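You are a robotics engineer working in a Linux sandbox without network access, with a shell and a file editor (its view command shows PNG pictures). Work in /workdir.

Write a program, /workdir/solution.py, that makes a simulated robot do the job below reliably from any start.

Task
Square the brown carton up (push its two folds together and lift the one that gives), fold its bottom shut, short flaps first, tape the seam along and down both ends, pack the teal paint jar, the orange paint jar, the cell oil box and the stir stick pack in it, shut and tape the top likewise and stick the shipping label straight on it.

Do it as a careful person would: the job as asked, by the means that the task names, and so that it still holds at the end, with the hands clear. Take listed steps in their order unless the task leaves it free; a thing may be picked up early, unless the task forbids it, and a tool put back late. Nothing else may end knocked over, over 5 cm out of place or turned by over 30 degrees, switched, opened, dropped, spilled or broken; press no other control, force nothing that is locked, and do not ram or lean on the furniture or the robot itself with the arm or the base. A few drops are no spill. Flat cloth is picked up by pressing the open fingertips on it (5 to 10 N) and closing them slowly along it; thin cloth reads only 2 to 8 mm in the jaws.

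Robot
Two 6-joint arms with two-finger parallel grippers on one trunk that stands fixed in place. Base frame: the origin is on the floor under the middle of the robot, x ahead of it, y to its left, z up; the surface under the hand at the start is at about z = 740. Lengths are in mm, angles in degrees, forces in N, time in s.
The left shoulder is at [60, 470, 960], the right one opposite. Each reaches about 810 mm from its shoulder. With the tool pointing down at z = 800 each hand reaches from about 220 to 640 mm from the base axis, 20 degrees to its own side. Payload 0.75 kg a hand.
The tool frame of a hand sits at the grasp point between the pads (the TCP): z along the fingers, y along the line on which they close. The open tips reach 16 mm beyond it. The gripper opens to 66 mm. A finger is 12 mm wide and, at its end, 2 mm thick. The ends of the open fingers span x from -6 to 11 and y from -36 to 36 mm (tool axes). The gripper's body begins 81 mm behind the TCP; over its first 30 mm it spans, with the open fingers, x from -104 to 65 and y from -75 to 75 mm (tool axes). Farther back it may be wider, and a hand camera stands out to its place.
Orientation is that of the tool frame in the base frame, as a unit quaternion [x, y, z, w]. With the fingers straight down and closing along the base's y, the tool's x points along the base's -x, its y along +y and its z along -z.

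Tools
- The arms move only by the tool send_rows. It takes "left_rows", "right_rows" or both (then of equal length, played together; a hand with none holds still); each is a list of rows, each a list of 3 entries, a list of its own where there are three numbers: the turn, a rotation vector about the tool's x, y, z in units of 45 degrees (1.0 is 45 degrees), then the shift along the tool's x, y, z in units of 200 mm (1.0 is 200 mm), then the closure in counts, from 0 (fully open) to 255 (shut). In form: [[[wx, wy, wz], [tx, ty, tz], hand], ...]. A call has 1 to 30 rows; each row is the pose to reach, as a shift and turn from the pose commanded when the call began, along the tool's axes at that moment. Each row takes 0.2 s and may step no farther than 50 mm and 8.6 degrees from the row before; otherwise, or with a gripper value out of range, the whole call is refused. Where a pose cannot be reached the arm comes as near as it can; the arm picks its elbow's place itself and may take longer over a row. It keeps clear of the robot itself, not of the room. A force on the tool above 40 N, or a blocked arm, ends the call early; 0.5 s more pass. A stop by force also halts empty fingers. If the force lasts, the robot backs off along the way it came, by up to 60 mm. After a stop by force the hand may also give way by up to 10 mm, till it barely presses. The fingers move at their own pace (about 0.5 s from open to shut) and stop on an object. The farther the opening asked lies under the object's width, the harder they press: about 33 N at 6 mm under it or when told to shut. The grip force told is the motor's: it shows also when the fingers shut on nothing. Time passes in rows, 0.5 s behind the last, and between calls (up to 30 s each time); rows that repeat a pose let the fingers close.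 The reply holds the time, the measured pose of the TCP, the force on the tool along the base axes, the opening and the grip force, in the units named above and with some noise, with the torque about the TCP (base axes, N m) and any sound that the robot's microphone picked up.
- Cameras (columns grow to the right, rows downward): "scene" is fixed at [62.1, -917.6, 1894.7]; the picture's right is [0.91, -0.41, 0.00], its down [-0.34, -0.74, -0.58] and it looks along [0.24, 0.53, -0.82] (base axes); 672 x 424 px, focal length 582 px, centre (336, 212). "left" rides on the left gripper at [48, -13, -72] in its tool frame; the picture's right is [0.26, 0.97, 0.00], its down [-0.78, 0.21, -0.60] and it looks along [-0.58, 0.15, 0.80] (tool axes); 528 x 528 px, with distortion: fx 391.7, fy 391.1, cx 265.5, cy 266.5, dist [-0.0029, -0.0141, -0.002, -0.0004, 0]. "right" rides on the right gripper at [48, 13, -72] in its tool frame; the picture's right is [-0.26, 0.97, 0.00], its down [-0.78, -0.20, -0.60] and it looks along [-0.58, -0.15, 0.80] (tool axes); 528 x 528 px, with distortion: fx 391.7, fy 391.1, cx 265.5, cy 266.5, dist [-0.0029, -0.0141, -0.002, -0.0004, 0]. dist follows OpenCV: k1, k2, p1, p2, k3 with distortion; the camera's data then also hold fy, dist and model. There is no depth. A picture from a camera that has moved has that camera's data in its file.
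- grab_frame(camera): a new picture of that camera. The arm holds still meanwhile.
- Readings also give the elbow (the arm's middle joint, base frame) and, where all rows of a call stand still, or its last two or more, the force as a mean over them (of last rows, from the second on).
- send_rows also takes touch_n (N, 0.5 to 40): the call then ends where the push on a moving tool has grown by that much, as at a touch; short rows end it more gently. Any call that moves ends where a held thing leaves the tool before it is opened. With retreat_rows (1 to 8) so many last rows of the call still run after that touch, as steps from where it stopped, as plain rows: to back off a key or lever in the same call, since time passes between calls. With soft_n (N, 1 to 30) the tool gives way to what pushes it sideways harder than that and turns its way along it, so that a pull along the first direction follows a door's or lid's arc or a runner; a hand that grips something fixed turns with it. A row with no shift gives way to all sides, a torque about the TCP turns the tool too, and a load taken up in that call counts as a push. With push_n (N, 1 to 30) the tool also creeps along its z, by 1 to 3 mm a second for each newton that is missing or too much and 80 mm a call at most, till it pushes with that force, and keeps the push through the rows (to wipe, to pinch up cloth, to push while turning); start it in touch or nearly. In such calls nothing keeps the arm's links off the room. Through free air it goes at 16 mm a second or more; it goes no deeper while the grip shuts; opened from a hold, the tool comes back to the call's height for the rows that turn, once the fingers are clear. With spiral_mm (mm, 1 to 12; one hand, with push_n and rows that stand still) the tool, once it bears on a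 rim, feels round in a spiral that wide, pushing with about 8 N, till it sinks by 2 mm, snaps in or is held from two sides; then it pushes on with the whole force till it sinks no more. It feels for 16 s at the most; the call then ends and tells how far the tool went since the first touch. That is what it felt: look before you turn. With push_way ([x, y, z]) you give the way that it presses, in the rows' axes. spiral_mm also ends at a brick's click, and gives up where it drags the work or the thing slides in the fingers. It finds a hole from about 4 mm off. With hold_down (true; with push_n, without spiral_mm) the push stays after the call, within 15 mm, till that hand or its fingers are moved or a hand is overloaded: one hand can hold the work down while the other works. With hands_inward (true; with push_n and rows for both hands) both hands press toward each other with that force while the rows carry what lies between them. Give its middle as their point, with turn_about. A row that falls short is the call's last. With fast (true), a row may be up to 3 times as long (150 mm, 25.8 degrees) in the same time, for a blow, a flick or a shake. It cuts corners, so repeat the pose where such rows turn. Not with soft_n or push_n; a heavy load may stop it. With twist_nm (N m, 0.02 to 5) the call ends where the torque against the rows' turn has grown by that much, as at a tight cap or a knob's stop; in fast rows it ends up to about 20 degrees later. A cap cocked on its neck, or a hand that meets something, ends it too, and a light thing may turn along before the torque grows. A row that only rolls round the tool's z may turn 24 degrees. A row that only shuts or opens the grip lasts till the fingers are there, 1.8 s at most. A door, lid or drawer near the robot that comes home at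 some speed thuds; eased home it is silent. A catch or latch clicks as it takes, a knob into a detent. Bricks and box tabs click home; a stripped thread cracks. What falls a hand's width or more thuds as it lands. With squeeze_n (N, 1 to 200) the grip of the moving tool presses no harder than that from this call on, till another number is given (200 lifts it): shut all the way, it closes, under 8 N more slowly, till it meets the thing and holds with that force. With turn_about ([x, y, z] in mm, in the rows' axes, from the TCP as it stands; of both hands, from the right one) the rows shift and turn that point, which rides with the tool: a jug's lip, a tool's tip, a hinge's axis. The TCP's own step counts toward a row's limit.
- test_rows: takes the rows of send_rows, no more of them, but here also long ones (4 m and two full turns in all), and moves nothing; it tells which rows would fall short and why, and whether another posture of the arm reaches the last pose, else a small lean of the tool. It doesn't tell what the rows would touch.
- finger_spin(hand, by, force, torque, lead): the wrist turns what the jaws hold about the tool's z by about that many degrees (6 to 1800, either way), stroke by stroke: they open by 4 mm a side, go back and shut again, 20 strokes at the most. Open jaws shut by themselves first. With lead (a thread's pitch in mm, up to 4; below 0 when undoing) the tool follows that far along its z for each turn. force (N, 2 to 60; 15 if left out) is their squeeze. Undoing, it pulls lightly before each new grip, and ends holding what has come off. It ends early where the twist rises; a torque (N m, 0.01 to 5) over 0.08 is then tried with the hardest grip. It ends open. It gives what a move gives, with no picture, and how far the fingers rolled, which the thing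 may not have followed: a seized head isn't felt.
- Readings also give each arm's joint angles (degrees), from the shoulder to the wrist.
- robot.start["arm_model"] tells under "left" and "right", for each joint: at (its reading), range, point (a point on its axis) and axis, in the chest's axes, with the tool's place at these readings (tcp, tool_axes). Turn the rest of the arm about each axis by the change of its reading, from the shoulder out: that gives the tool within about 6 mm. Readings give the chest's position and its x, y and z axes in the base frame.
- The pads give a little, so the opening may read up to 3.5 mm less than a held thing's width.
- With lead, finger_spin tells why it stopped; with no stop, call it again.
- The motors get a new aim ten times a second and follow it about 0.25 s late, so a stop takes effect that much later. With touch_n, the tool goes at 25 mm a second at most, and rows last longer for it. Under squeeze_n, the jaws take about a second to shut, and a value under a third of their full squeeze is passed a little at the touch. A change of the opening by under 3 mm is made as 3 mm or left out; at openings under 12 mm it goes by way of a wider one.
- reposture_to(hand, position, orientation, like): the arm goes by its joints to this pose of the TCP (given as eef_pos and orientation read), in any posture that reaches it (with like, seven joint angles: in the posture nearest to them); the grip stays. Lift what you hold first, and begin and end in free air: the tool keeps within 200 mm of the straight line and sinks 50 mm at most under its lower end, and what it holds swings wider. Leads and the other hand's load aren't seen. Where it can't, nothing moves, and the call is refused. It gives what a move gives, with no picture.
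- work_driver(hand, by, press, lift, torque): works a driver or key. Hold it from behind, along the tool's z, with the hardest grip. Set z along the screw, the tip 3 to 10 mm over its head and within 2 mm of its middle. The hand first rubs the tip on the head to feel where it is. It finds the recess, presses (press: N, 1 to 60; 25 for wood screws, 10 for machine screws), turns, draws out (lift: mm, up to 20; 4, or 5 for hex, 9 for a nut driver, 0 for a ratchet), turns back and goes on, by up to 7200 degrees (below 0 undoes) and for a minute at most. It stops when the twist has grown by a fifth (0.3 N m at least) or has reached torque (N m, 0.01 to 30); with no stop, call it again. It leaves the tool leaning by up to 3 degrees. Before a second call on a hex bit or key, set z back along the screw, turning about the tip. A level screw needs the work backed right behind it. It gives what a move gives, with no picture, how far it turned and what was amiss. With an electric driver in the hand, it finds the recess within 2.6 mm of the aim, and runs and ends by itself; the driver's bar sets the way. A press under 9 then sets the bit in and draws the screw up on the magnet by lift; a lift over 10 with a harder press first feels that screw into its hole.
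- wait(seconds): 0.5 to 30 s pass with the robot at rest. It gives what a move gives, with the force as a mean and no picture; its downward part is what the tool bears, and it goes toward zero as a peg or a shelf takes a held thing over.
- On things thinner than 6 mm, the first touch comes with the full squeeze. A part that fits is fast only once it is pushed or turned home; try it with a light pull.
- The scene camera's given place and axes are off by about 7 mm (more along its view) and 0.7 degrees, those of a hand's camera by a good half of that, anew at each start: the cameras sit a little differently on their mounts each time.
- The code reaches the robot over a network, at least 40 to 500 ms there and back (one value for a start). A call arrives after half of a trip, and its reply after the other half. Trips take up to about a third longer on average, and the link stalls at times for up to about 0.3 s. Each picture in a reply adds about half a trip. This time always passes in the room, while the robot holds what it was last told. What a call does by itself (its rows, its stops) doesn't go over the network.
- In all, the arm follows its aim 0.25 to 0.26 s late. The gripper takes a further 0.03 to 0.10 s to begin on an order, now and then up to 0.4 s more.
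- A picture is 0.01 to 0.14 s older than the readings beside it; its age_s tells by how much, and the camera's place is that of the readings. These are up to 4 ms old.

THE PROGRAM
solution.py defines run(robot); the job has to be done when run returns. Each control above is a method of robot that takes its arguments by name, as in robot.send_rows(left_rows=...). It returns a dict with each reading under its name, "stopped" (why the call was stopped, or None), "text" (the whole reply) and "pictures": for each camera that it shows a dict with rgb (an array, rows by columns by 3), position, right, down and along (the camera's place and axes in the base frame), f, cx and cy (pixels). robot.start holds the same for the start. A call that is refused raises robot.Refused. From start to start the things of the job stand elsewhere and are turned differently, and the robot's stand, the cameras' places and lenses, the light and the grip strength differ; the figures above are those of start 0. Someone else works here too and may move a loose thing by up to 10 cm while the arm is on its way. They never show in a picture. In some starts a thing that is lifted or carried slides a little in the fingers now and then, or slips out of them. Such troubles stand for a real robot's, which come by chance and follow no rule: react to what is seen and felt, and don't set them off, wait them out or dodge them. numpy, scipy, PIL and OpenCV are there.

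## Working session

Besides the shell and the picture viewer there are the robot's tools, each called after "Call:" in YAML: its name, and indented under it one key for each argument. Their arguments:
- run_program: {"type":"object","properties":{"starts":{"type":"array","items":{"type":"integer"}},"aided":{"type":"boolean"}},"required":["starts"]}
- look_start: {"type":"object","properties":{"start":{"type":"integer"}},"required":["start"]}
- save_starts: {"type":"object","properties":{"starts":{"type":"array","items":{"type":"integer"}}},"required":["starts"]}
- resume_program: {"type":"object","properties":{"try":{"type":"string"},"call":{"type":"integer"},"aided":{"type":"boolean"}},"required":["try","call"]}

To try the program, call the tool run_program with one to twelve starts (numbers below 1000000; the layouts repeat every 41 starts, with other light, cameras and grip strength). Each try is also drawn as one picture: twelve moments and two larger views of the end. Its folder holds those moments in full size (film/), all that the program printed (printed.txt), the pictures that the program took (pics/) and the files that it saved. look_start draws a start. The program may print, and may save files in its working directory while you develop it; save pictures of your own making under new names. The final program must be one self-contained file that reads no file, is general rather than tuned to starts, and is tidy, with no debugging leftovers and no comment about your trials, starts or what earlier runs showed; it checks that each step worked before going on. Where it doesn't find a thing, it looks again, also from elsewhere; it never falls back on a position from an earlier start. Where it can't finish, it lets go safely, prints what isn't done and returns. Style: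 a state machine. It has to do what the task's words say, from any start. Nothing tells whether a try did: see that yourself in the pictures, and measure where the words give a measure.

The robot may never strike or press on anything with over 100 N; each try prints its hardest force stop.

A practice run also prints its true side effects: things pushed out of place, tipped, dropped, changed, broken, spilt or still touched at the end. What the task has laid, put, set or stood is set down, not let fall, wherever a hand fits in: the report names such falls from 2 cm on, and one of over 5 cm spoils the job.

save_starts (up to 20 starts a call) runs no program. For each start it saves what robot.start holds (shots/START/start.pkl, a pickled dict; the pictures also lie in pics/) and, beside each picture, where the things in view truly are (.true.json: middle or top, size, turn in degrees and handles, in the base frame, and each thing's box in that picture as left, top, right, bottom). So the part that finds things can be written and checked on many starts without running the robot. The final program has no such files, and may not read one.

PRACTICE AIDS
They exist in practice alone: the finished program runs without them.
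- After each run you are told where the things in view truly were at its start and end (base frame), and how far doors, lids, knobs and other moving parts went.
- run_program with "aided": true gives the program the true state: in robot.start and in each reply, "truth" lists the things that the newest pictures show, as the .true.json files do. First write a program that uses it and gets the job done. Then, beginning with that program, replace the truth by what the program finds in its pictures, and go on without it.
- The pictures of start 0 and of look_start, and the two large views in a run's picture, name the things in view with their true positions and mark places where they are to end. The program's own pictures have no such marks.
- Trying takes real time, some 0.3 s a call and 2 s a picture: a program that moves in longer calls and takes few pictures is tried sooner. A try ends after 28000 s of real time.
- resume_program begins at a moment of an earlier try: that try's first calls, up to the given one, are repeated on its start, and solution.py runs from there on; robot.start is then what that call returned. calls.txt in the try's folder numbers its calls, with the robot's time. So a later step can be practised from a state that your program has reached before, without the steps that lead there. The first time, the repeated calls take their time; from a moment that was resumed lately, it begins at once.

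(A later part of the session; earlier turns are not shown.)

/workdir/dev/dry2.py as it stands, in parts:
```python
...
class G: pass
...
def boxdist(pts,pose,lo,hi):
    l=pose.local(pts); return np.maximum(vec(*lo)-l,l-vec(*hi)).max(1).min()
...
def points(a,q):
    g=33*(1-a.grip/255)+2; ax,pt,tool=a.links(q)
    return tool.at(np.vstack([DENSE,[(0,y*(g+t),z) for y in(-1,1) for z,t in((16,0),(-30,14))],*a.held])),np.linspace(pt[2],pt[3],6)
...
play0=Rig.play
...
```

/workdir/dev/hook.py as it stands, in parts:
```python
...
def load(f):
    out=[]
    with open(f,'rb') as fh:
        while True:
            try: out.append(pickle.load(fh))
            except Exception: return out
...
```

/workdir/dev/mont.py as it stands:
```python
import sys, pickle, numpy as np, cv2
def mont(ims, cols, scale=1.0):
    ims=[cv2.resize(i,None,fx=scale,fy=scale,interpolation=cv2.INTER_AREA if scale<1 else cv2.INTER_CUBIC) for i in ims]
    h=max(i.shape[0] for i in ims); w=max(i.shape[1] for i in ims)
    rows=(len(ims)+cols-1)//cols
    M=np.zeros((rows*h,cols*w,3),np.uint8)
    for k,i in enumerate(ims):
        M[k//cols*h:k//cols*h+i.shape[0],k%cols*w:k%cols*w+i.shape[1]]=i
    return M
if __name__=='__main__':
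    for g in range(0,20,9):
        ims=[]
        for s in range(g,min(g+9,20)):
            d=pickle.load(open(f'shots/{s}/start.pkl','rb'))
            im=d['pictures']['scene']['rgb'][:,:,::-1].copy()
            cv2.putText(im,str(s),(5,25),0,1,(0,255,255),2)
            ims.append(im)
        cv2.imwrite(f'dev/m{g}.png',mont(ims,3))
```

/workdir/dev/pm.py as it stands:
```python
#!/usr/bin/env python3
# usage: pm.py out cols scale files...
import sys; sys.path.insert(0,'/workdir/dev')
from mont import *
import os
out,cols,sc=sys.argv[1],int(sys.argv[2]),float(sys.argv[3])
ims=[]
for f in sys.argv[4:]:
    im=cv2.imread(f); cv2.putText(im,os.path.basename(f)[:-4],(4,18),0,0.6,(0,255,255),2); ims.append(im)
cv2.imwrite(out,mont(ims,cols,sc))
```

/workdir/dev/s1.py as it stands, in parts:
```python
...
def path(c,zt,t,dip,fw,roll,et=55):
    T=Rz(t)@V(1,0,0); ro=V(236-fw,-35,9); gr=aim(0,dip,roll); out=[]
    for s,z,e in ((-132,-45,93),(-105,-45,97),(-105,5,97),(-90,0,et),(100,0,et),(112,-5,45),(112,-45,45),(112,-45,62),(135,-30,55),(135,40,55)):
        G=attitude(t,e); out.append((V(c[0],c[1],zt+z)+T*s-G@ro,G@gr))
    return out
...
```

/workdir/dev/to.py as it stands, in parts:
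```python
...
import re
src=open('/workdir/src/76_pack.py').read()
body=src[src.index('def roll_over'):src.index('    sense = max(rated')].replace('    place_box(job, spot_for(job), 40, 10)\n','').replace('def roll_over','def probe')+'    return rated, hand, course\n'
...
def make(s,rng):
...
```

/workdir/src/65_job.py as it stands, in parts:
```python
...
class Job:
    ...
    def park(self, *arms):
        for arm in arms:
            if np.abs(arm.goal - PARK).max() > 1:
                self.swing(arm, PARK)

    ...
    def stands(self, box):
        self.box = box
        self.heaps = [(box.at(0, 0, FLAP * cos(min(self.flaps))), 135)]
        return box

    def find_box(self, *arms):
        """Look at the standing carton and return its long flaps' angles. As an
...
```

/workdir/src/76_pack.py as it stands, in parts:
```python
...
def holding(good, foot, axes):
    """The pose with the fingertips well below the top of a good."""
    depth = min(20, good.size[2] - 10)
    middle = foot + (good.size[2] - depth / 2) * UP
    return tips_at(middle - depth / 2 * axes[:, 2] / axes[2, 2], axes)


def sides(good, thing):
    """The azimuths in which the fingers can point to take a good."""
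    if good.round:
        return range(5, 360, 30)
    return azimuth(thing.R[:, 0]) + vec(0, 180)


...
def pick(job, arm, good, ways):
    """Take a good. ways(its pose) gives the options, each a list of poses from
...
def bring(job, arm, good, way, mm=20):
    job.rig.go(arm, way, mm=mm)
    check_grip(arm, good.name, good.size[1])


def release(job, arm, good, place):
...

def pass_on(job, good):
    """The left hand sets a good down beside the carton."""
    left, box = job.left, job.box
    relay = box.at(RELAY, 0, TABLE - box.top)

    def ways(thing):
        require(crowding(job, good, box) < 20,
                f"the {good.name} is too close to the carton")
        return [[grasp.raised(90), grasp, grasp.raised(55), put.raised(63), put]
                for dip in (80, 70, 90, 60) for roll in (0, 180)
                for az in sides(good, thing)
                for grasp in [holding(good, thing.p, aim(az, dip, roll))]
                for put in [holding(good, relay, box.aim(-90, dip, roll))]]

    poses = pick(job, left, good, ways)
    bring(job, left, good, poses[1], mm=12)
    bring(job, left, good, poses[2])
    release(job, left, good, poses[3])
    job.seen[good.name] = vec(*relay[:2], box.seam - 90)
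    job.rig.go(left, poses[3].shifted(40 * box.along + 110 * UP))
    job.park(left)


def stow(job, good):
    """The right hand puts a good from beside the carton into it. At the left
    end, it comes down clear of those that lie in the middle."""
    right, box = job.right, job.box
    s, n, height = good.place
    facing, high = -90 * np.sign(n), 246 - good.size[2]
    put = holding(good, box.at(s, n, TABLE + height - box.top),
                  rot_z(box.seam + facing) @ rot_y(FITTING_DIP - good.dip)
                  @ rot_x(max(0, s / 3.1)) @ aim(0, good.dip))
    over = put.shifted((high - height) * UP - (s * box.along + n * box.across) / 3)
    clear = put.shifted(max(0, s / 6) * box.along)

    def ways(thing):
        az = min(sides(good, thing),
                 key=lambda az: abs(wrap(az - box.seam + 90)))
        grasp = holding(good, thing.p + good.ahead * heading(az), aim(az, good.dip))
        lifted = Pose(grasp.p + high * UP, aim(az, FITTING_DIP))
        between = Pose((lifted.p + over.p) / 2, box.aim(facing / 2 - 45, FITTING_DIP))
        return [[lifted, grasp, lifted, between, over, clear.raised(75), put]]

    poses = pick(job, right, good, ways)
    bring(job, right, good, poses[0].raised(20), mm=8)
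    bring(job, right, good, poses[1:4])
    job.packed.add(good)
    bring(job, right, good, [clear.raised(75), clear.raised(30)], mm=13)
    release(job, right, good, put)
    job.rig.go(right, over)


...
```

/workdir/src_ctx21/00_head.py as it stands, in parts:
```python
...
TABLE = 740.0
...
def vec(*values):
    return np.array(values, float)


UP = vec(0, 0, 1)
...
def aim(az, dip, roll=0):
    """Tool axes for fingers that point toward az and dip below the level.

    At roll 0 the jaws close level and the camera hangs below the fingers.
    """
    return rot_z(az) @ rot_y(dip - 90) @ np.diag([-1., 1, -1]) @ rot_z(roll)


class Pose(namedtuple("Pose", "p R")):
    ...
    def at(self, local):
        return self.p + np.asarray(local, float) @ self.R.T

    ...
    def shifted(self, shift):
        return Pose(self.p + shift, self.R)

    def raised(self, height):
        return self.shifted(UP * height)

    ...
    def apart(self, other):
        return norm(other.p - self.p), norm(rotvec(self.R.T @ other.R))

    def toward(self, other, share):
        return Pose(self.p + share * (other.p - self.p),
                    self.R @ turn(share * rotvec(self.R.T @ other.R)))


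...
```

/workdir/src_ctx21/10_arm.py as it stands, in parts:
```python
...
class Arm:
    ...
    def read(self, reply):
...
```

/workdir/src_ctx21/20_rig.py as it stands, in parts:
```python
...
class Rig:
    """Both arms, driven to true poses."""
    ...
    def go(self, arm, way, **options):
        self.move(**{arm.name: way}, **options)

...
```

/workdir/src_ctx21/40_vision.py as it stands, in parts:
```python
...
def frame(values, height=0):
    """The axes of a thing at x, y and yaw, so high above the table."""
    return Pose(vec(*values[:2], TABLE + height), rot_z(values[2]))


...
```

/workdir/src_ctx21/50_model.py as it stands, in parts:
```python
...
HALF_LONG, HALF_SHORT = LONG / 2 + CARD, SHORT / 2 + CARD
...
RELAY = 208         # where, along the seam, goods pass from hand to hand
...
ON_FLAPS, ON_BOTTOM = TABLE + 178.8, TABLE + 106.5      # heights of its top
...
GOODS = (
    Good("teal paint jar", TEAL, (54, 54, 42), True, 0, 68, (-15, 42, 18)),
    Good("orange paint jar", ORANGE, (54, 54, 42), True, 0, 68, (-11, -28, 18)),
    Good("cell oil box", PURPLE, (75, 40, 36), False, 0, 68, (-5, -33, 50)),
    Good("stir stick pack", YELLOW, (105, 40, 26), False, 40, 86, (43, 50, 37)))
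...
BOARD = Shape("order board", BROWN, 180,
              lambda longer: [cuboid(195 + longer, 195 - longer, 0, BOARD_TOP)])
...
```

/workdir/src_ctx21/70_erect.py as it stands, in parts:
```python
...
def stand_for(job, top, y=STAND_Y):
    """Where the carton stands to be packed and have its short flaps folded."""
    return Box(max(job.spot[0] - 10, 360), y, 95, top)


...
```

```bash
cd /workdir; d=runs/158_start395/pics; e=runs/156_start354/pics; ls $d | grep png | sed -n '201,206p' | tr '\n' ' '; f=$(ls $d/75[0-9]_right.png | head -1); python dev/pm.py /tmp/a.png 4 0.85 $d/594_right.png $d/672_right.png $d/689_right.png $f $e/605_right.png $e/684_right.png $e/702_right.png $e/754_right.png
```

```text
741_right.png 757_right.png 759_left.png 761_right.png 762_scene.png 764_left.png 
```

View /tmp/a.png

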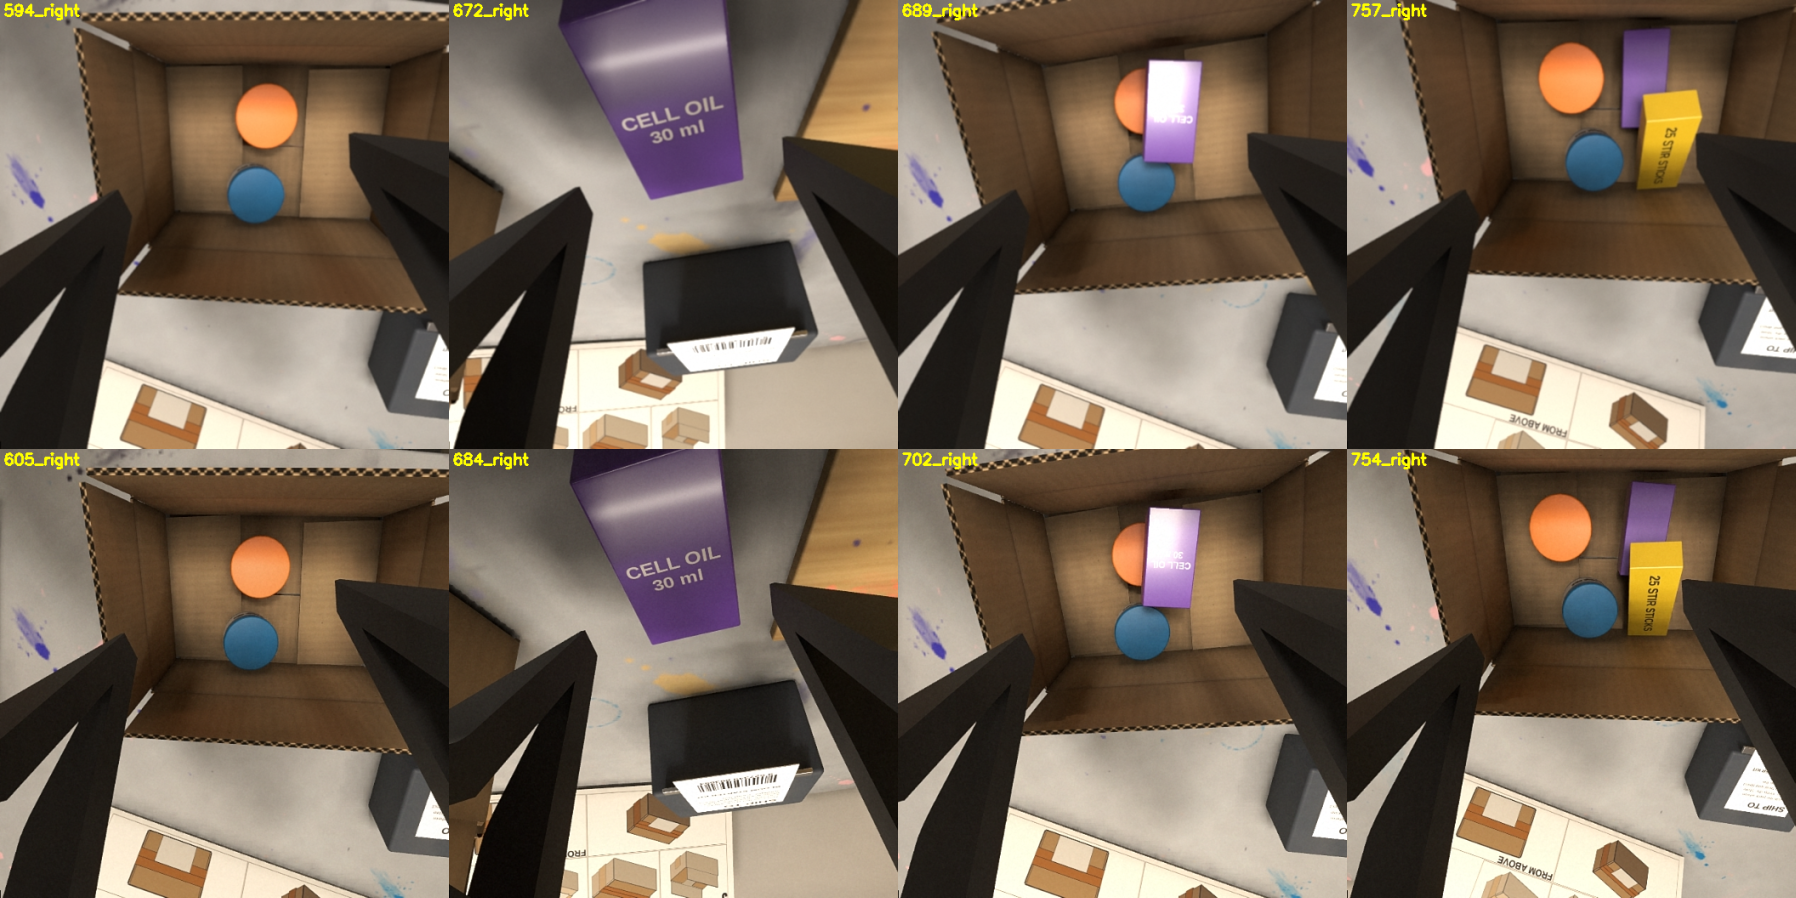

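```bash
cd /workdir; cat > /tmp/ib.py <<'E'
import glob,json,re,sys,numpy as np,cv2,os
def inbox(d):
    out=[]
    for f in sorted(glob.glob(d+'/pics/*_right.json'),key=lambda f:int(os.path.basename(f).split('_')[0])):
        j=json.load(open(f)); p=np.array(j['position']); a=np.array(j['along'])
        if 1060<p[2]<1130 and a[0]<-.55 and -330<p[1]<-120: out.append((f[:-5]+'.png',p.round(),np.array(j['right']).round(2)))
    return out
if __name__=='__main__':
  for d in sys.argv[1:]:
    for f,p,r in inbox(d): print(f[5:],p,r)
E
python /tmp/ib.py runs/158_start395 runs/156_start354 runs/158_start339 runs/158_start342; cat runs/158_start395/pics/689_right.json | tr -d ' \n' | cut -c1-400; echo;  cat runs/158_start395/pics/594_right.json | tr -d ' \n' | cut -c1-400
```

```text
{"position":[331.0,-234.8,1097.6],"right":[-0.0772,0.9966,-0.0266],"down":[0.9259,0.0816,0.3688],"along":[0.3698,0.0038,-0.9292],"f":391.7,"cx":265.5,"cy":266.5,"fy":391.1,"dist":[-0.0029,-0.0141,-0.002,-0.0004,0],"model":"radial","age_s":0.04}

{"position":[330.8,-233.7,1098.2],"right":[-0.0744,0.9969,-0.0253],"down":[0.9263,0.0785,0.3685],"along":[0.3693,0.004,-0.9293],"f":391.7,"cx":265.5,"cy":266.5,"fy":391.1,"dist":[-0.0029,-0.0141,-0.002,-0.0004,0],"model":"radial","age_s":0.038}
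```

```bash
cd /workdir; cat > /tmp/ib.py <<'E'
import glob,json,re,sys,numpy as np,cv2,os
def inbox(d):
    out=[]
    for f in sorted(glob.glob(d+'/pics/*_right.json'),key=lambda f:int(os.path.basename(f).split('_')[0])):
        j=json.load(open(f)); p=np.array(j['position']); a=np.array(j['along'])
        if 1085<p[2]<1110 and .2<a[0]<.5 and j['down'][0]>.8 and -330<p[1]<-120: out.append((f[:-5]+'.png',p.round(),np.array(j['right']).round(2)))
    return out
ims=[]
for d in sorted(glob.glob('runs/158_*')):
    L=inbox(d); print(d,[(os.path.basename(f)[:3],int(p[0]),int(p[1]),float(r[0])) for f,p,r in L])
    if len(L)>2:
        a,b=[cv2.resize(cv2.imread(L[k][0])[:400],None,fx=.55,fy=.55,interpolation=cv2.INTER_AREA) for k in (-3,-2)]
        im=np.vstack([a,b]); cv2.putText(im,d[-3:],(3,15),0,.6,(0,255,255),2); ims.append(im)
cv2.imwrite('/tmp/a.png',np.vstack([np.hstack(ims[:6]),np.hstack(ims[6:12])]))
E
python /tmp/ib.py
```

```text
runs/158_start338 [('521', 311, -239, -0.07), ('573', 323, -235, -0.08), ('626', 310, -237, -0.07), ('680', 312, -238, -0.08)]
runs/158_start339 [('488', 315, -243, -0.09), ('541', 327, -240, -0.1), ('596', 326, -240, -0.11), ('649', 316, -244, -0.1)]
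runs/158_start340 [('519', 321, -242, -0.08), ('571', 332, -239, -0.08), ('623', 332, -239, -0.09), ('676', 320, -242, -0.08)]
runs/158_start341 [('516', 349, -239, -0.12), ('570', 359, -236, -0.12), ('624', 359, -236, -0.12), ('676', 348, -240, -0.12)]
runs/158_start342 [('499', 314, -247, -0.11), ('552', 327, -244, -0.12), ('606', 326, -245, -0.12), ('658', 315, -246, -0.11)]
runs/158_start343 [('581', 313, -236, -0.04), ('633', 323, -233, -0.04), ('686', 322, -233, -0.05)]
runs/158_start344 [('549', 356, -245, -0.09), ('603', 355, -247, -0.09), ('656', 356, -247, -0.08), ('709', 355, -245, -0.09)]
runs/158_start364 [('548', 318, -247, -0.2), ('599', 329, -244, -0.21), ('651', 329, -243, -0.2), ('703', 318, -246, -0.2)]
runs/158_start372 [('585', 355, -250, -0.12), ('639', 367, -246, -0.13), ('694', 366, -246, -0.12), ('745', 354, -250, -0.12)]
runs/158_start373 [('561', 350, -231, -0.07), ('615', 361, -229, -0.08), ('669', 362, -228, -0.09), ('723', 350, -232, -0.07)]
runs/158_start395 [('541', 321, -237, -0.07), ('594', 331, -234, -0.07), ('689', 331, -235, -0.08), ('757', 318, -234, -0.08)]
runs/158_start399 [('579', 358, -240, -0.05), ('632', 369, -237, -0.06), ('685', 369, -237, -0.06), ('737', 357, -240, -0.05)]
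```

View /tmp/a.png

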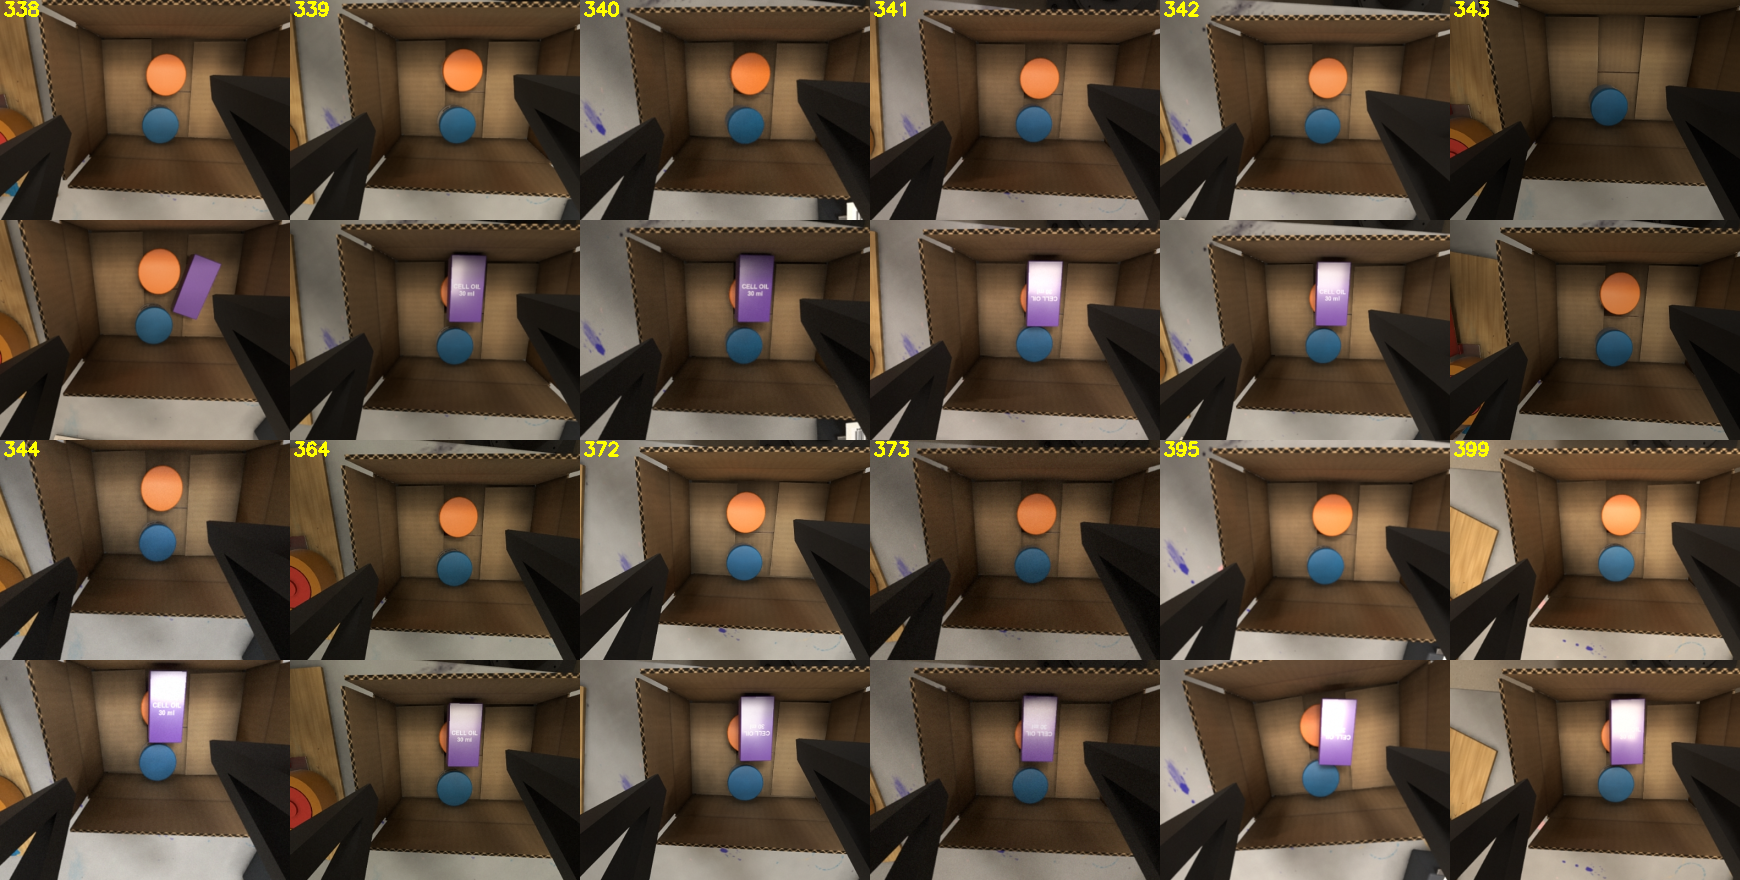

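```bash
cd /workdir; for f in $(grep -l "left the tool" runs/1[3-5]*/printed.txt runs/1[3-5]*/log.txt 2>/dev/null); do s=${f#*start}; s=${s%%/*}; echo $f L$((s%41)) $(grep -h "left the tool" $f | grep -v STOPPED| cut -c1-75); done; ls -d runs/1[3-5]*start* | awk -Fstart '$2%41==10||$2%41==26' | tr '\n' ' '; d=runs/158_start395/pics;  python dev/pm.py /tmp/a.png 3 0.85 $d/645_scene.png $d/649_left.png $d/668_scene.png $d/692_scene.png $d/700_scene.png $d/712_scene.png
```

```text
runs/147_start230/printed.txt L25 tape bottom: stopped in row 7 (right hand): the held thing left the tool; t
runs/147_start232/printed.txt L27 pack cell oil: stopped in row 7 (left hand): the held thing left the tool; tape top: stopped in row 13 (right hand): the held thing left the tool; the
runs/152_start336/printed.txt L8 pack stir sticks: stopped in row 6 (right hand): the held thing left the to
runs/156_start345/printed.txt L17 tape bottom: stopped in row 13 (right hand): the held thing left the tool;
runs/158_start338/printed.txt L10 pack cell oil: stopped in row 7 (right hand): the held thing left the tool;
runs/133_start121/log.txt L39 ! TROUBLE 409 pack teal jar: stopped in row 8 (left hand): the held thing l ! TROUBLE 752 tape top: stopped in row 8 (right hand): the held thing left
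runs/136_start135/log.txt L12 ! TROUBLE 308 tape bottom: stopped in row 9 (right hand): the held thing le ! TROUBLE 765 tape top: stopped in row 10 (right hand): the held thing left
runs/137_start142/log.txt L19 ! TROUBLE 457 pack teal jar: stopped in row 8 (right hand): the held thing
runs/137_start149/log.txt L26 ! TROUBLE 448 pack teal jar: stopped in row 7 (left hand): the held thing l
runs/141_start144/log.txt L21 ! TROUBLE 606 pack stir sticks: stopped in row 7 (right hand): the held thi
runs/141_start160/log.txt L37 ! TROUBLE 305 tape bottom: stopped in row 13 (right hand): the held thing l
runs/149_start251/log.txt L5 ! TROUBLE 824 tape top: stopped in row 8 (right hand): the held thing left
runs/149_start320/log.txt L33 ! TROUBLE 842 tape top: stopped in row 17 (right hand): the held thing left
runs/136_start133 runs/137_start149 runs/143_start215 runs/147_start231 runs/156_start354 runs/157_start354 runs/158_start338 runs/158_start395 
```

View /tmp/a.png

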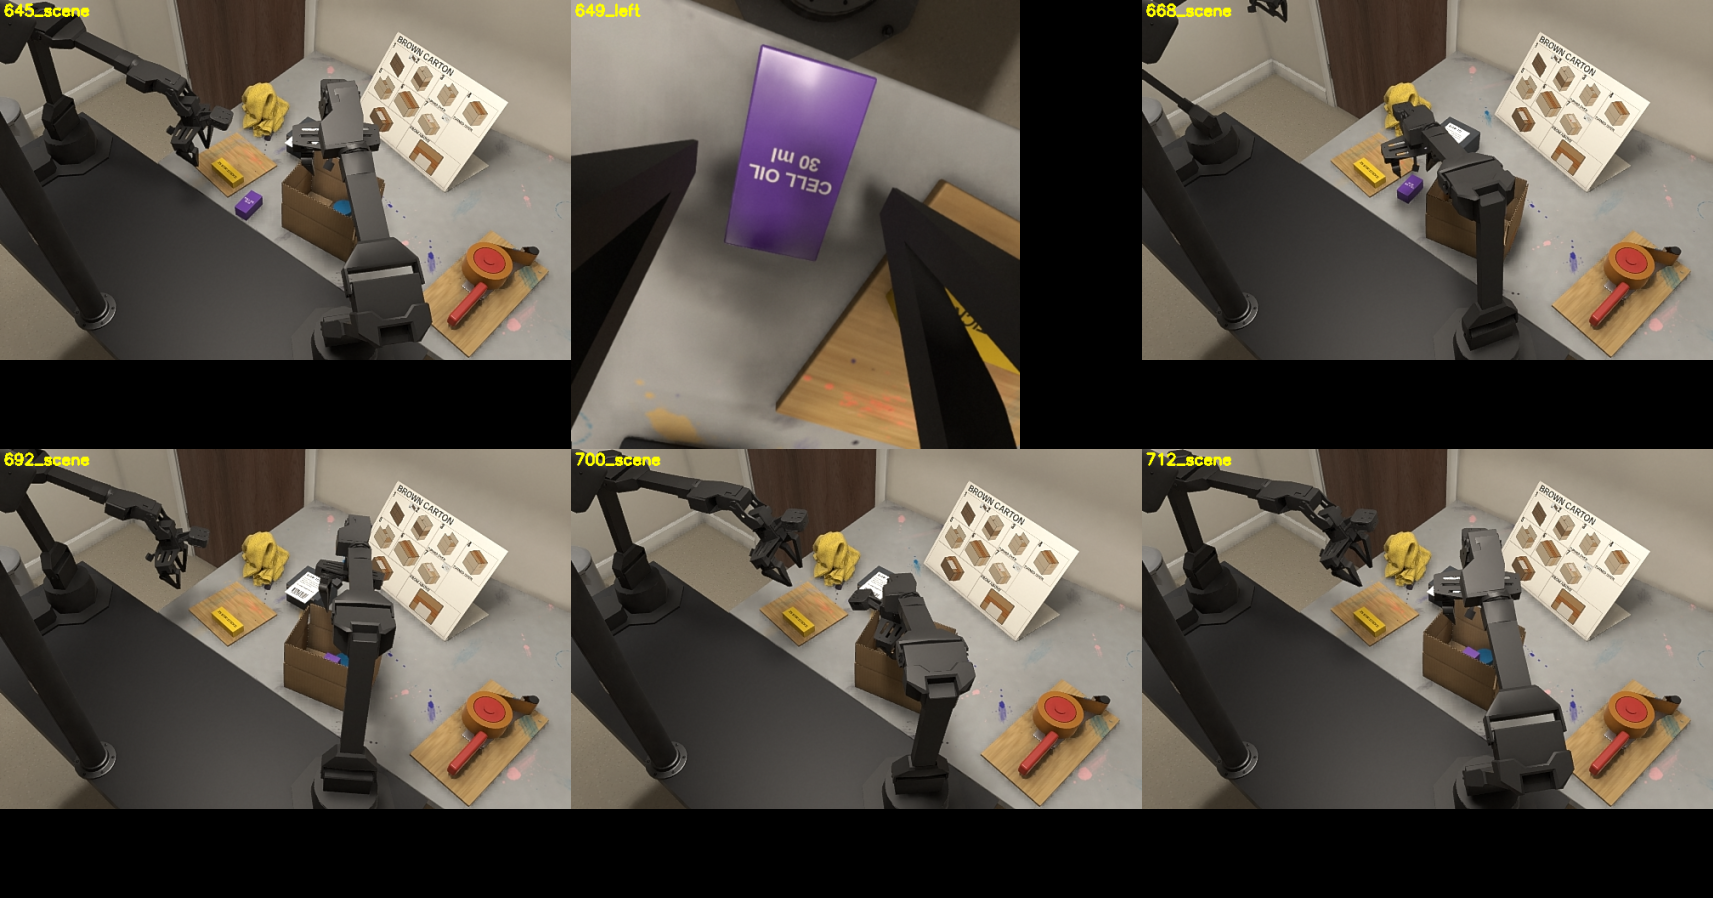

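```bash
cd /workdir; python - <<'E'
def sub(f,a,b):
    s=open(f).read(); assert s.count(a)==1,(f,a,s.count(a)); open(f,'w').write(s.replace(a,b))
f='src/76_pack.py'
sub(f,'''    """The left hand sets a good down beside the carton."""
    left, box = job.left, job.box
    relay = box.at(RELAY, 0, TABLE - box.top)

''','''    """The left hand sets a good down beside the carton. The more it has to
    turn on the way, the farther it keeps from the carton."""
    left, box = job.left, job.box
    relay = box.at(RELAY, 0, TABLE - box.top)

    def way(grasp, put):
        turning = grasp.toward(put, .5).raised(59)
        lack = RELAY + .4 * grasp.apart(put)[1] - (turning.p - box.centre) @ box.along
        return [grasp.raised(90), grasp, grasp.raised(55),
                turning.shifted(max(0, lack) * box.along), put.raised(63), put]

''')
sub(f,'''        return [[grasp.raised(90), grasp, grasp.raised(55), put.raised(63), put]
                for dip in (80, 70, 90, 60) for roll in (0, 180)
                for az in sides(good, thing)
                for grasp in [holding(good, thing.p, aim(az, dip, roll))]
                for put in [holding(good, relay, box.aim(-90, dip, roll))]]

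    poses = pick(job, left, good, ways)
    bring(job, left, good, poses[1], mm=12)
    bring(job, left, good, poses[2])
    release(job, left, good, poses[3])
    job.seen[good.name] = vec(*relay[:2], box.seam - 90)
    job.rig.go(left, poses[3].shifted(40 * box.along + 110 * UP))
    job.park(left)
''','''        return [way(holding(good, thing.p, aim(az, dip, roll)),
                    holding(good, relay, box.aim(-90, dip, roll)))
                for dip in (80, 70, 90, 60) for roll in (0, 180)
                for az in sides(good, thing)]

    _, lifted, *across, put = pick(job, left, good, ways)
    bring(job, left, good, lifted, mm=12)
    bring(job, left, good, across)
    release(job, left, good, put)
    job.seen[good.name] = vec(*relay[:2], box.seam - 90)
    job.rig.go(left, put.shifted(40 * box.along + 110 * UP))
''')
sub(f,'''        pass_on(job, good)
        stow(job, good)''','''        pass_on(job, good)
        job.find_box()
        job.park(job.left)
        stow(job, good)''')
E
awk 'length>88' src/*.py; cd dev; cp /tmp/d2.txt /tmp/d2_old.txt; time python dry2.py > /tmp/d2.txt 2>&1; grep -c . /tmp/d2.txt; grep FAIL /tmp/d2.txt; for f in /tmp/d2_old.txt /tmp/d2.txt; do grep -o '\(stow\|bring\|pack\|pass_on\|pick\|release\)[0-9]*:[a-z]*=[-0-9]*' $f | sort | uniq -c | tr -s ' \n' ' '; echo; done
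```

```text
41


real	2m39.651s
user	5m8.380s
sys	0m0.605s
```

```bash
cd /workdir/dev; cat > po.py <<'E'
from to import *
import dry2
old=open('/workdir/src_ctx21/76_pack.py').read(); old=old[old.index('def pass_on'):old.index('def stow')].replace('def pass_on','def pass_old'); exec(old,core.__dict__)
def play(s,paths,*a,**k):
    j=G.job
    if j.left in paths:
        for q in paths[j.left]:
            p=points(j.left,q)[0]
            c=boxdist(p,frame((*j.box.centre[:2],j.box.seam)),(-HALF_LONG,-HALF_SHORT,0),(HALF_LONG,HALF_SHORT,179))
            if c<G.c[0]: G.c=(round(c),[f.lineno for f in traceback.extract_stack() if f.name.startswith('pass_o')][0])
    return dry2.play0(s,paths,*a,**k)
Rig.play=play; G.calls=G.pics=0; G.state='pack'
for good in (GOODS[2],GOODS[3],GOODS[0]):
  for val in [(300,0,5),(290,10,-10),(285,-20,0),(330,-15,45),(330,-15,90),(330,-15,135),(420,-10,60),(420,-10,120),(350,30,90)]:
    out=[]
    for fn in (core.pass_old,core.pass_on):
        j=make(26,None); j.stands(stand_for(j,ON_BOTTOM)); j.seen={good.name:vec(*val),BOARD.name:vec(370,180,-98,5)}; G.c=(99,0)
        try: fn(j,good); out.append(G.c)
        except Trouble as e: out.append(str(e)[:20])
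    print(good.name[:4],val,out)
E
python po.py; grep -n "def pass_on" ../src/76_pack.py
```

```text
cell (300, 0, 5) [(24, 17), (24, 167)]
cell (290, 10, -10) [(-7, 17), (24, 167)]
cell (285, -20, 0) [(22, 16), (19, 166)]
cell (330, -15, 45) [(8, 17), (23, 167)]
cell (330, -15, 90) [(8, 17), (9, 165)]
cell (330, -15, 135) [(15, 15), (15, 165)]
cell (420, -10, 60) [(23, 17), (24, 167)]
cell (420, -10, 120) [(23, 15), (23, 165)]
cell (350, 30, 90) [(24, 17), (24, 167)]
stir (300, 0, 5) [(24, 17), (24, 167)]
stir (290, 10, -10) [(-7, 17), (24, 167)]
stir (285, -20, 0) [(22, 16), (19, 166)]
stir (330, -15, 45) [(7, 17), (23, 165)]
stir (330, -15, 90) [(8, 17), (9, 165)]
stir (330, -15, 135) [(16, 16), (16, 166)]
stir (420, -10, 60) [(5, 17), (10, 166)]
stir (420, -10, 120) [(24, 16), (24, 166)]
stir (350, 30, 90) [(24, 17), (24, 167)]
teal (300, 0, 5) [(24, 17), (24, 167)]
teal (290, 10, -10) [(24, 17), (24, 167)]
teal (285, -20, 0) [(9, 15), (9, 165)]
teal (330, -15, 45) [(23, 15), (23, 165)]
teal (330, -15, 90) [(23, 15), (23, 165)]
teal (330, -15, 135) [(23, 15), (23, 165)]
teal (420, -10, 60) [(17, 15), (17, 165)]
teal (420, -10, 120) [(17, 15), (17, 165)]
teal (350, 30, 90) [(24, 17), (24, 167)]
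145:def pass_on(job, good):
```

```bash
cd /workdir; python - <<'E'
def sub(f,a,b):
    s=open(f).read(); assert s.count(a)==1,(f,a,s.count(a)); open(f,'w').write(s.replace(a,b))
sub('src/76_pack.py','''    job.rig.go(left, put.shifted(40 * box.along + 110 * UP))
''','''    job.rig.go(left, put.shifted(40 * box.along + 110 * UP))
    job.park(left)
''')
E
sed -n 140,172p src/76_pack.py; sed -n 222,240p src/76_pack.py; cd dev; python dry2.py 26 10 30 5 | cut -c1-250; cd ..; dev/build.sh final; python -c "import solution"; awk 'length>88' solution.py; cp solution.py dev/final_159.py; rm -rf src_ctx21b; cp -r src src_ctx21b
```

```text
def crowding(job, good, box):
    """How much room the hand lacks between a good and the carton."""
    return max(0, RELAY - (frame(job.seen[good.name]).p - box.centre) @ box.along)


def pass_on(job, good):
    """The left hand sets a good down beside the carton. The more it has to
    turn on the way, the farther it keeps from the carton."""
    left, box = job.left, job.box
    relay = box.at(RELAY, 0, TABLE - box.top)

    def way(grasp, put):
        turning = grasp.toward(put, .5).raised(59)
        lack = RELAY + .4 * grasp.apart(put)[1] - (turning.p - box.centre) @ box.along
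        return [grasp.raised(90), grasp, grasp.raised(55),
                turning.shifted(max(0, lack) * box.along), put.raised(63), put]

    def ways(thing):
        require(crowding(job, good, box) < 20,
                f"the {good.name} is too close to the carton")
        return [way(holding(good, thing.p, aim(az, dip, roll)),
                    holding(good, relay, box.aim(-90, dip, roll)))
                for dip in (80, 70, 90, 60) for roll in (0, 180)
                for az in sides(good, thing)]

    _, lifted, *across, put = pick(job, left, good, ways)
    bring(job, left, good, lifted, mm=12)
    bring(job, left, good, across)
    release(job, left, good, put)
    job.seen[good.name] = vec(*relay[:2], box.seam - 90)
    job.rig.go(left, put.shifted(40 * box.along + 110 * UP))
    job.park(left)



def pack(job, good):
    if good not in job.packed:
        find_good(job, good)
        stand = stand_for(job, ON_BOTTOM)
        x, y, top = stand.at(-crowding(job, good, stand), 0, 0)
        place_box(job, Box(x, y, stand.seam, top), 18, 12)
        pass_on(job, good)
        job.find_box()
        job.park(job.left)
        stow(job, good)
    if not shows_in_box(job, good):
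        job.packed.remove(good)
        raise Trouble(f"the {good.name} is not in the carton")

26 x360 c625 p188  
10 x360 c626 p193 open_cart105:rgun=17 squeeze49:rgun=8 roll_over68:rgun=9 roll_over69:rgun=11 
30 x415 c649 p195 open_cart105:rgun=9 roll_over68:rgun=15 
5 x357 c630 p191  
  2614  13594 108874 solution.py
```

Call:
run_program:
  starts: [379,380,385,386,387,388,390,391,392,393,396,436]

```text
start 379: the program ran to its end; ended at 1638 s after 949 calls; force stops 0; side effects: none; picture: runs/159_start379/film.png
truly, at the start (base frame, mm): brown carton middle [395.0, -99.0, 742.0], turned -103.0 degrees; teal paint jar middle [437.0, 214.0, 769.0], turned -93.0 degrees; brown carton inside top [351.0, -89.0, 818.0], turned -103.0 degrees; orange paint jar middle [432.0, 114.0, 769.0], turned -93.0 degrees; cell oil box middle [338.0, 233.0, 766.0], turned -93.0 degrees; stir stick pack middle [333.0, 131.0, 761.0], turned -93.0 degrees; shipping label middle [546.0, 94.0, 815.0], turned -105.0 degrees; brown carton left bottom flap middle [318.0, -51.0, 748.0], turned to 0.0 degrees (shut 90.0, open 0.0); order board middle [380.0, 166.0, 744.0], turned -93.0 degrees; brown carton front bottom flap middle [308.0, -80.0, 742.0], turned to 0.0 degrees (shut 90.0, open 0.0); brown carton back bottom flap middle [275.0, -226.0, 751.0], turned to 0.0 degrees (shut 90.0, open 0.0); brown carton left wall middle [401.0, -70.0, 748.0], turned to 2.0 degrees (shut 90.0, open 0.0); brown carton back wall middle [362.0, -245.0, 751.0], turned to 178.0 degrees (shut 90.0, open 0.0); brown carton left top flap middle [484.0, -88.0, 748.0], turned to 0.0 degrees (shut 90.0, open 0.0); brown carton front top flap middle [481.0, -118.0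, 742.0], turned to 0.0 degrees (shut 90.0, open 0.0); brown carton back top flap middle [449.0, -265.0, 751.0], turned to 0.0 degrees (shut 90.0, open 0.0)
truly, at the end (base frame, mm): brown carton middle [408.0, -104.0, 792.0], turned -38.0 degrees; shipping label middle [383.0, -140.0, 845.0], turned -129.0 degrees; red tape gun middle [431.0, -505.0, 777.0], turned 11.0 degrees; tape gun board middle [429.0, -511.0, 744.0], turned -81.0 degrees; brown carton back top flap middle [338.0, -195.0, 843.0], turned to 90.6 degrees (shut 90.0, open 0.0); brown carton front top flap middle [385.0, -134.0, 843.0], turned to 90.7 degrees (shut 90.0, open 0.0)
truly, parts that move: brown carton left bottom flap turns from 90 (shut) to 0 (open) degrees: 0 at the start, 0 to 166.1 on the way, 89.7 at the end; brown carton front bottom flap turns from 90 (shut) to 0 (open) degrees: 0 at the start, -2.1 to 90.5 on the way, 90 at the end; brown carton back bottom flap turns from 90 (shut) to 0 (open) degrees: 0 at the start, -16.8 to 90.6 on the way, 90 at the end; brown carton left wall turns from 90 (shut) to 0 (open) degrees: 2 at the start, 2 to 135 on the way, 89.7 at the end; brown carton back wall turns from 90 (shut) to 0 (open) degrees: 178 at the start, 45 to 178 on the way, 90.3 at the end; brown carton left top flap turns from 90 (shut) to 0 (open) degrees: 0 at the start, 0 to 158.1 on the way, 95.7 at the end; brown carton front top flap turns from 90 (shut) to 0 (open) degrees: 0 at the start, -1.4 to 90.8 on the way, 90.7 at the end; brown carton back top flap turns from 90 (shut) to 0 (open) degrees: 0 at the start, -0.8 to 90.8 on the way, 90.6 at the end

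start 380: the program ran to its end; ended at 1647 s after 920 calls; force stops 0; side effects: none; picture: runs/159_start380/film.png
truly, at the start (base frame, mm): brown carton middle [384.0, -130.0, 742.0], turned -94.0 degrees; teal paint jar middle [420.0, 173.0, 769.0], turned -90.0 degrees; brown carton inside top [339.0, -127.0, 818.0], turned -94.0 degrees; orange paint jar middle [420.0, 73.0, 769.0], turned -90.0 degrees; cell oil box middle [320.0, 188.0, 766.0], turned -90.0 degrees; stir stick pack middle [320.0, 85.0, 761.0], turned -90.0 degrees; shipping label middle [554.0, 53.0, 815.0], turned -90.0 degrees; brown carton left bottom flap middle [301.0, -94.0, 748.0], turned to 0.0 degrees (shut 90.0, open 0.0); brown carton left wall middle [386.0, -100.0, 748.0], turned to 2.0 degrees (shut 90.0, open 0.0); brown carton front bottom flap middle [295.0, -124.0, 742.0], turned to 0.0 degrees (shut 90.0, open 0.0); brown carton left top flap middle [471.0, -105.0, 748.0], turned to 0.0 degrees (shut 90.0, open 0.0); brown carton front top flap middle [473.0, -136.0, 742.0], turned to 0.0 degrees (shut 90.0, open 0.0); brown carton back bottom flap middle [285.0, -273.0, 751.0], turned to 0.0 degrees (shut 90.0, open 0.0); brown carton back wall middle [374.0, -279.0, 751.0], turned to 178.0 degrees (shut 90.0, open 0.0); brown carton back top flap middle [463.0, -285.0, 751.0], turned to 0.0 degrees (shut 90.0, open 0.0); order board middle [365.0, 123.0, 744.0], turned -90.0 degrees
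truly, at the end (base frame, mm): brown carton middle [404.0, -100.0, 792.0], turned -38.0 degrees; shipping label middle [379.0, -136.0, 845.0], turned -128.0 degrees; red tape gun middle [446.0, -569.0, 777.0], turned 2.0 degrees; brown carton back top flap middle [337.0, -193.0, 843.0], turned to 90.3 degrees (shut 90.0, open 0.0); tape gun board middle [440.0, -577.0, 744.0], turned -90.0 degrees; brown carton front top flap middle [381.0, -129.0, 843.0], turned to 90.4 degrees (shut 90.0, open 0.0)
truly, parts that move: brown carton left bottom flap turns from 90 (shut) to 0 (open) degrees: 0 at the start, 0 to 159.2 on the way, 89.7 at the end; brown carton left wall turns from 90 (shut) to 0 (open) degrees: 2 at the start, 2 to 135 on the way, 88.1 at the end; brown carton front bottom flap turns from 90 (shut) to 0 (open) degrees: 0 at the start, -2.1 to 90.4 on the way, 90 at the end; brown carton left top flap turns from 90 (shut) to 0 (open) degrees: 0 at the start, 0 to 159.3 on the way, 91.9 at the end; brown carton front top flap turns from 90 (shut) to 0 (open) degrees: 0 at the start, -1.2 to 90.5 on the way, 90.4 at the end; brown carton back bottom flap turns from 90 (shut) to 0 (open) degrees: 0 at the start, -16.8 to 90.5 on the way, 90 at the end; brown carton back wall turns from 90 (shut) to 0 (open) degrees: 178 at the start, 45 to 178 on the way, 91.9 at the end; brown carton back top flap turns from 90 (shut) to 0 (open) degrees: 0 at the start, -1.6 to 90.4 on the way, 90.3 at the end

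start 385: the program ran to its end; ended at 1640 s after 954 calls; force stops 0; side effects: none; picture: runs/159_start385/film.png
truly, at the start (base frame, mm): brown carton middle [468.0, -153.0, 742.0], turned -79.0 degrees; teal paint jar middle [484.0, 148.0, 769.0], turned -104.0 degrees; brown carton inside top [424.0, -161.0, 818.0], turned -79.0 degrees; orange paint jar middle [460.0, 51.0, 769.0], turned -104.0 degrees; cell oil box middle [391.0, 187.0, 766.0], turned -104.0 degrees; stir stick pack middle [366.0, 87.0, 761.0], turned -104.0 degrees; shipping label middle [603.0, 58.0, 815.0], turned -96.0 degrees; order board middle [419.0, 113.0, 744.0], turned -104.0 degrees; brown carton left bottom flap middle [378.0, -139.0, 748.0], turned to 0.0 degrees (shut 90.0, open 0.0); brown carton front bottom flap middle [380.0, -170.0, 742.0], turned to 0.0 degrees (shut 90.0, open 0.0); brown carton left wall middle [462.0, -123.0, 748.0], turned to 2.0 degrees (shut 90.0, open 0.0); label feeder middle [628.0, 56.0, 777.0], turned -96.0 degrees; brown carton left top flap middle [545.0, -107.0, 748.0], turned to 0.0 degrees (shut 90.0, open 0.0); brown carton back bottom flap middle [409.0, -317.0, 751.0], turned to 0.0 degrees (shut 90.0, open 0.0); brown carton right bottom flap middle [419.0, -346.0, 744.0], turned to -0.0 degrees (shut 90.0, open 0.0); brown carton front top flap middle [555.0, -136.0, 742.0], turned to 0.0 degrees (shut 90.0, open 0.0)
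truly, at the end (base frame, mm): brown carton middle [454.0, -105.0, 792.0], turned -40.0 degrees; shipping label middle [428.0, -139.0, 845.0], turned -130.0 degrees; brown carton back top flap middle [382.0, -195.0, 843.0], turned to 90.4 degrees (shut 90.0, open 0.0); brown carton right top flap middle [458.0, -209.0, 837.0], turned to 93.4 degrees (shut 90.0, open 0.0); red tape gun middle [524.0, -520.0, 777.0], turned 15.0 degrees; brown carton back wall middle [358.0, -224.0, 792.0], turned to 91.3 degrees (shut 90.0, open 0.0); tape gun board middle [520.0, -532.0, 744.0], turned -78.0 degrees; brown carton right wall middle [488.0, -233.0, 792.0], turned to 88.7 degrees (shut 90.0, open 0.0); brown carton front top flap middle [430.0, -134.0, 843.0], turned to 90.4 degrees (shut 90.0, open 0.0)
truly, parts that move: brown carton left bottom flap turns from 90 (shut) to 0 (open) degrees: 0 at the start, 0 to 157 on the way, 89.7 at the end; brown carton front bottom flap turns from 90 (shut) to 0 (open) degrees: 0 at the start, -2.2 to 90.5 on the way, 90 at the end; brown carton left wall turns from 90 (shut) to 0 (open) degrees: 2 at the start, 2 to 135 on the way, 88.7 at the end; brown carton left top flap turns from 90 (shut) to 0 (open) degrees: 0 at the start, 0 to 155.6 on the way, 90.9 at the end; brown carton back bottom flap turns from 90 (shut) to 0 (open) degrees: 0 at the start, -14.6 to 90.5 on the way, 90 at the end; brown carton right bottom flap turns from 90 (shut) to 0 (open) degrees: -0 at the start, -0 to 168.1 on the way, 89.7 at the end; brown carton front top flap turns from 90 (shut) to 0 (open) degrees: 0 at the start, -1.7 to 90.4 on the way, 90.4 at the end; brown carton right wall turns from 90 (shut) to 0 (open) degrees: 2 at the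 start, 2 to 135 on the way, 88.7 at the end

start 386: the program ran to its end; ended at 2155 s after 1008 calls; force stops 0; side effects: none; picture: runs/159_start386/film.png
truly, at the start (base frame, mm): brown carton middle [446.0, -241.0, 742.0], turned -112.0 degrees; teal paint jar middle [429.0, 70.0, 769.0], turned -79.0 degrees; brown carton inside top [405.0, -224.0, 818.0], turned -112.0 degrees; orange paint jar middle [449.0, -28.0, 769.0], turned -79.0 degrees; cell oil box middle [328.0, 65.0, 766.0], turned -79.0 degrees; stir stick pack middle [349.0, -36.0, 761.0], turned -79.0 degrees; shipping label middle [582.0, -40.0, 815.0], turned -69.0 degrees; order board middle [385.0, 10.0, 744.0], turned -79.0 degrees; brown carton back wall middle [389.0, -380.0, 751.0], turned to 178.0 degrees (shut 90.0, open 0.0); brown carton back bottom flap middle [307.0, -346.0, 751.0], turned to 0.0 degrees (shut 90.0, open 0.0); brown carton right wall middle [377.0, -408.0, 744.0], turned to 2.0 degrees (shut 90.0, open 0.0); brown carton back top flap middle [471.0, -414.0, 751.0], turned to 0.0 degrees (shut 90.0, open 0.0); brown carton left wall middle [457.0, -213.0, 748.0], turned to 2.0 degrees (shut 90.0, open 0.0); brown carton front bottom flap middle [364.0, -207.0, 742.0], turned to 0.0 degrees (shut 90.0, open 0.0); brown carton right bottom flap middle [299.0, -375.0, 744.0], turned to -0.0 degrees (shut 90.0, open 0.0); brown carton left bottom flap middle [379.0, -181.0, 748.0], turned to 0.0 degrees (shut 90.0, open 0.0)
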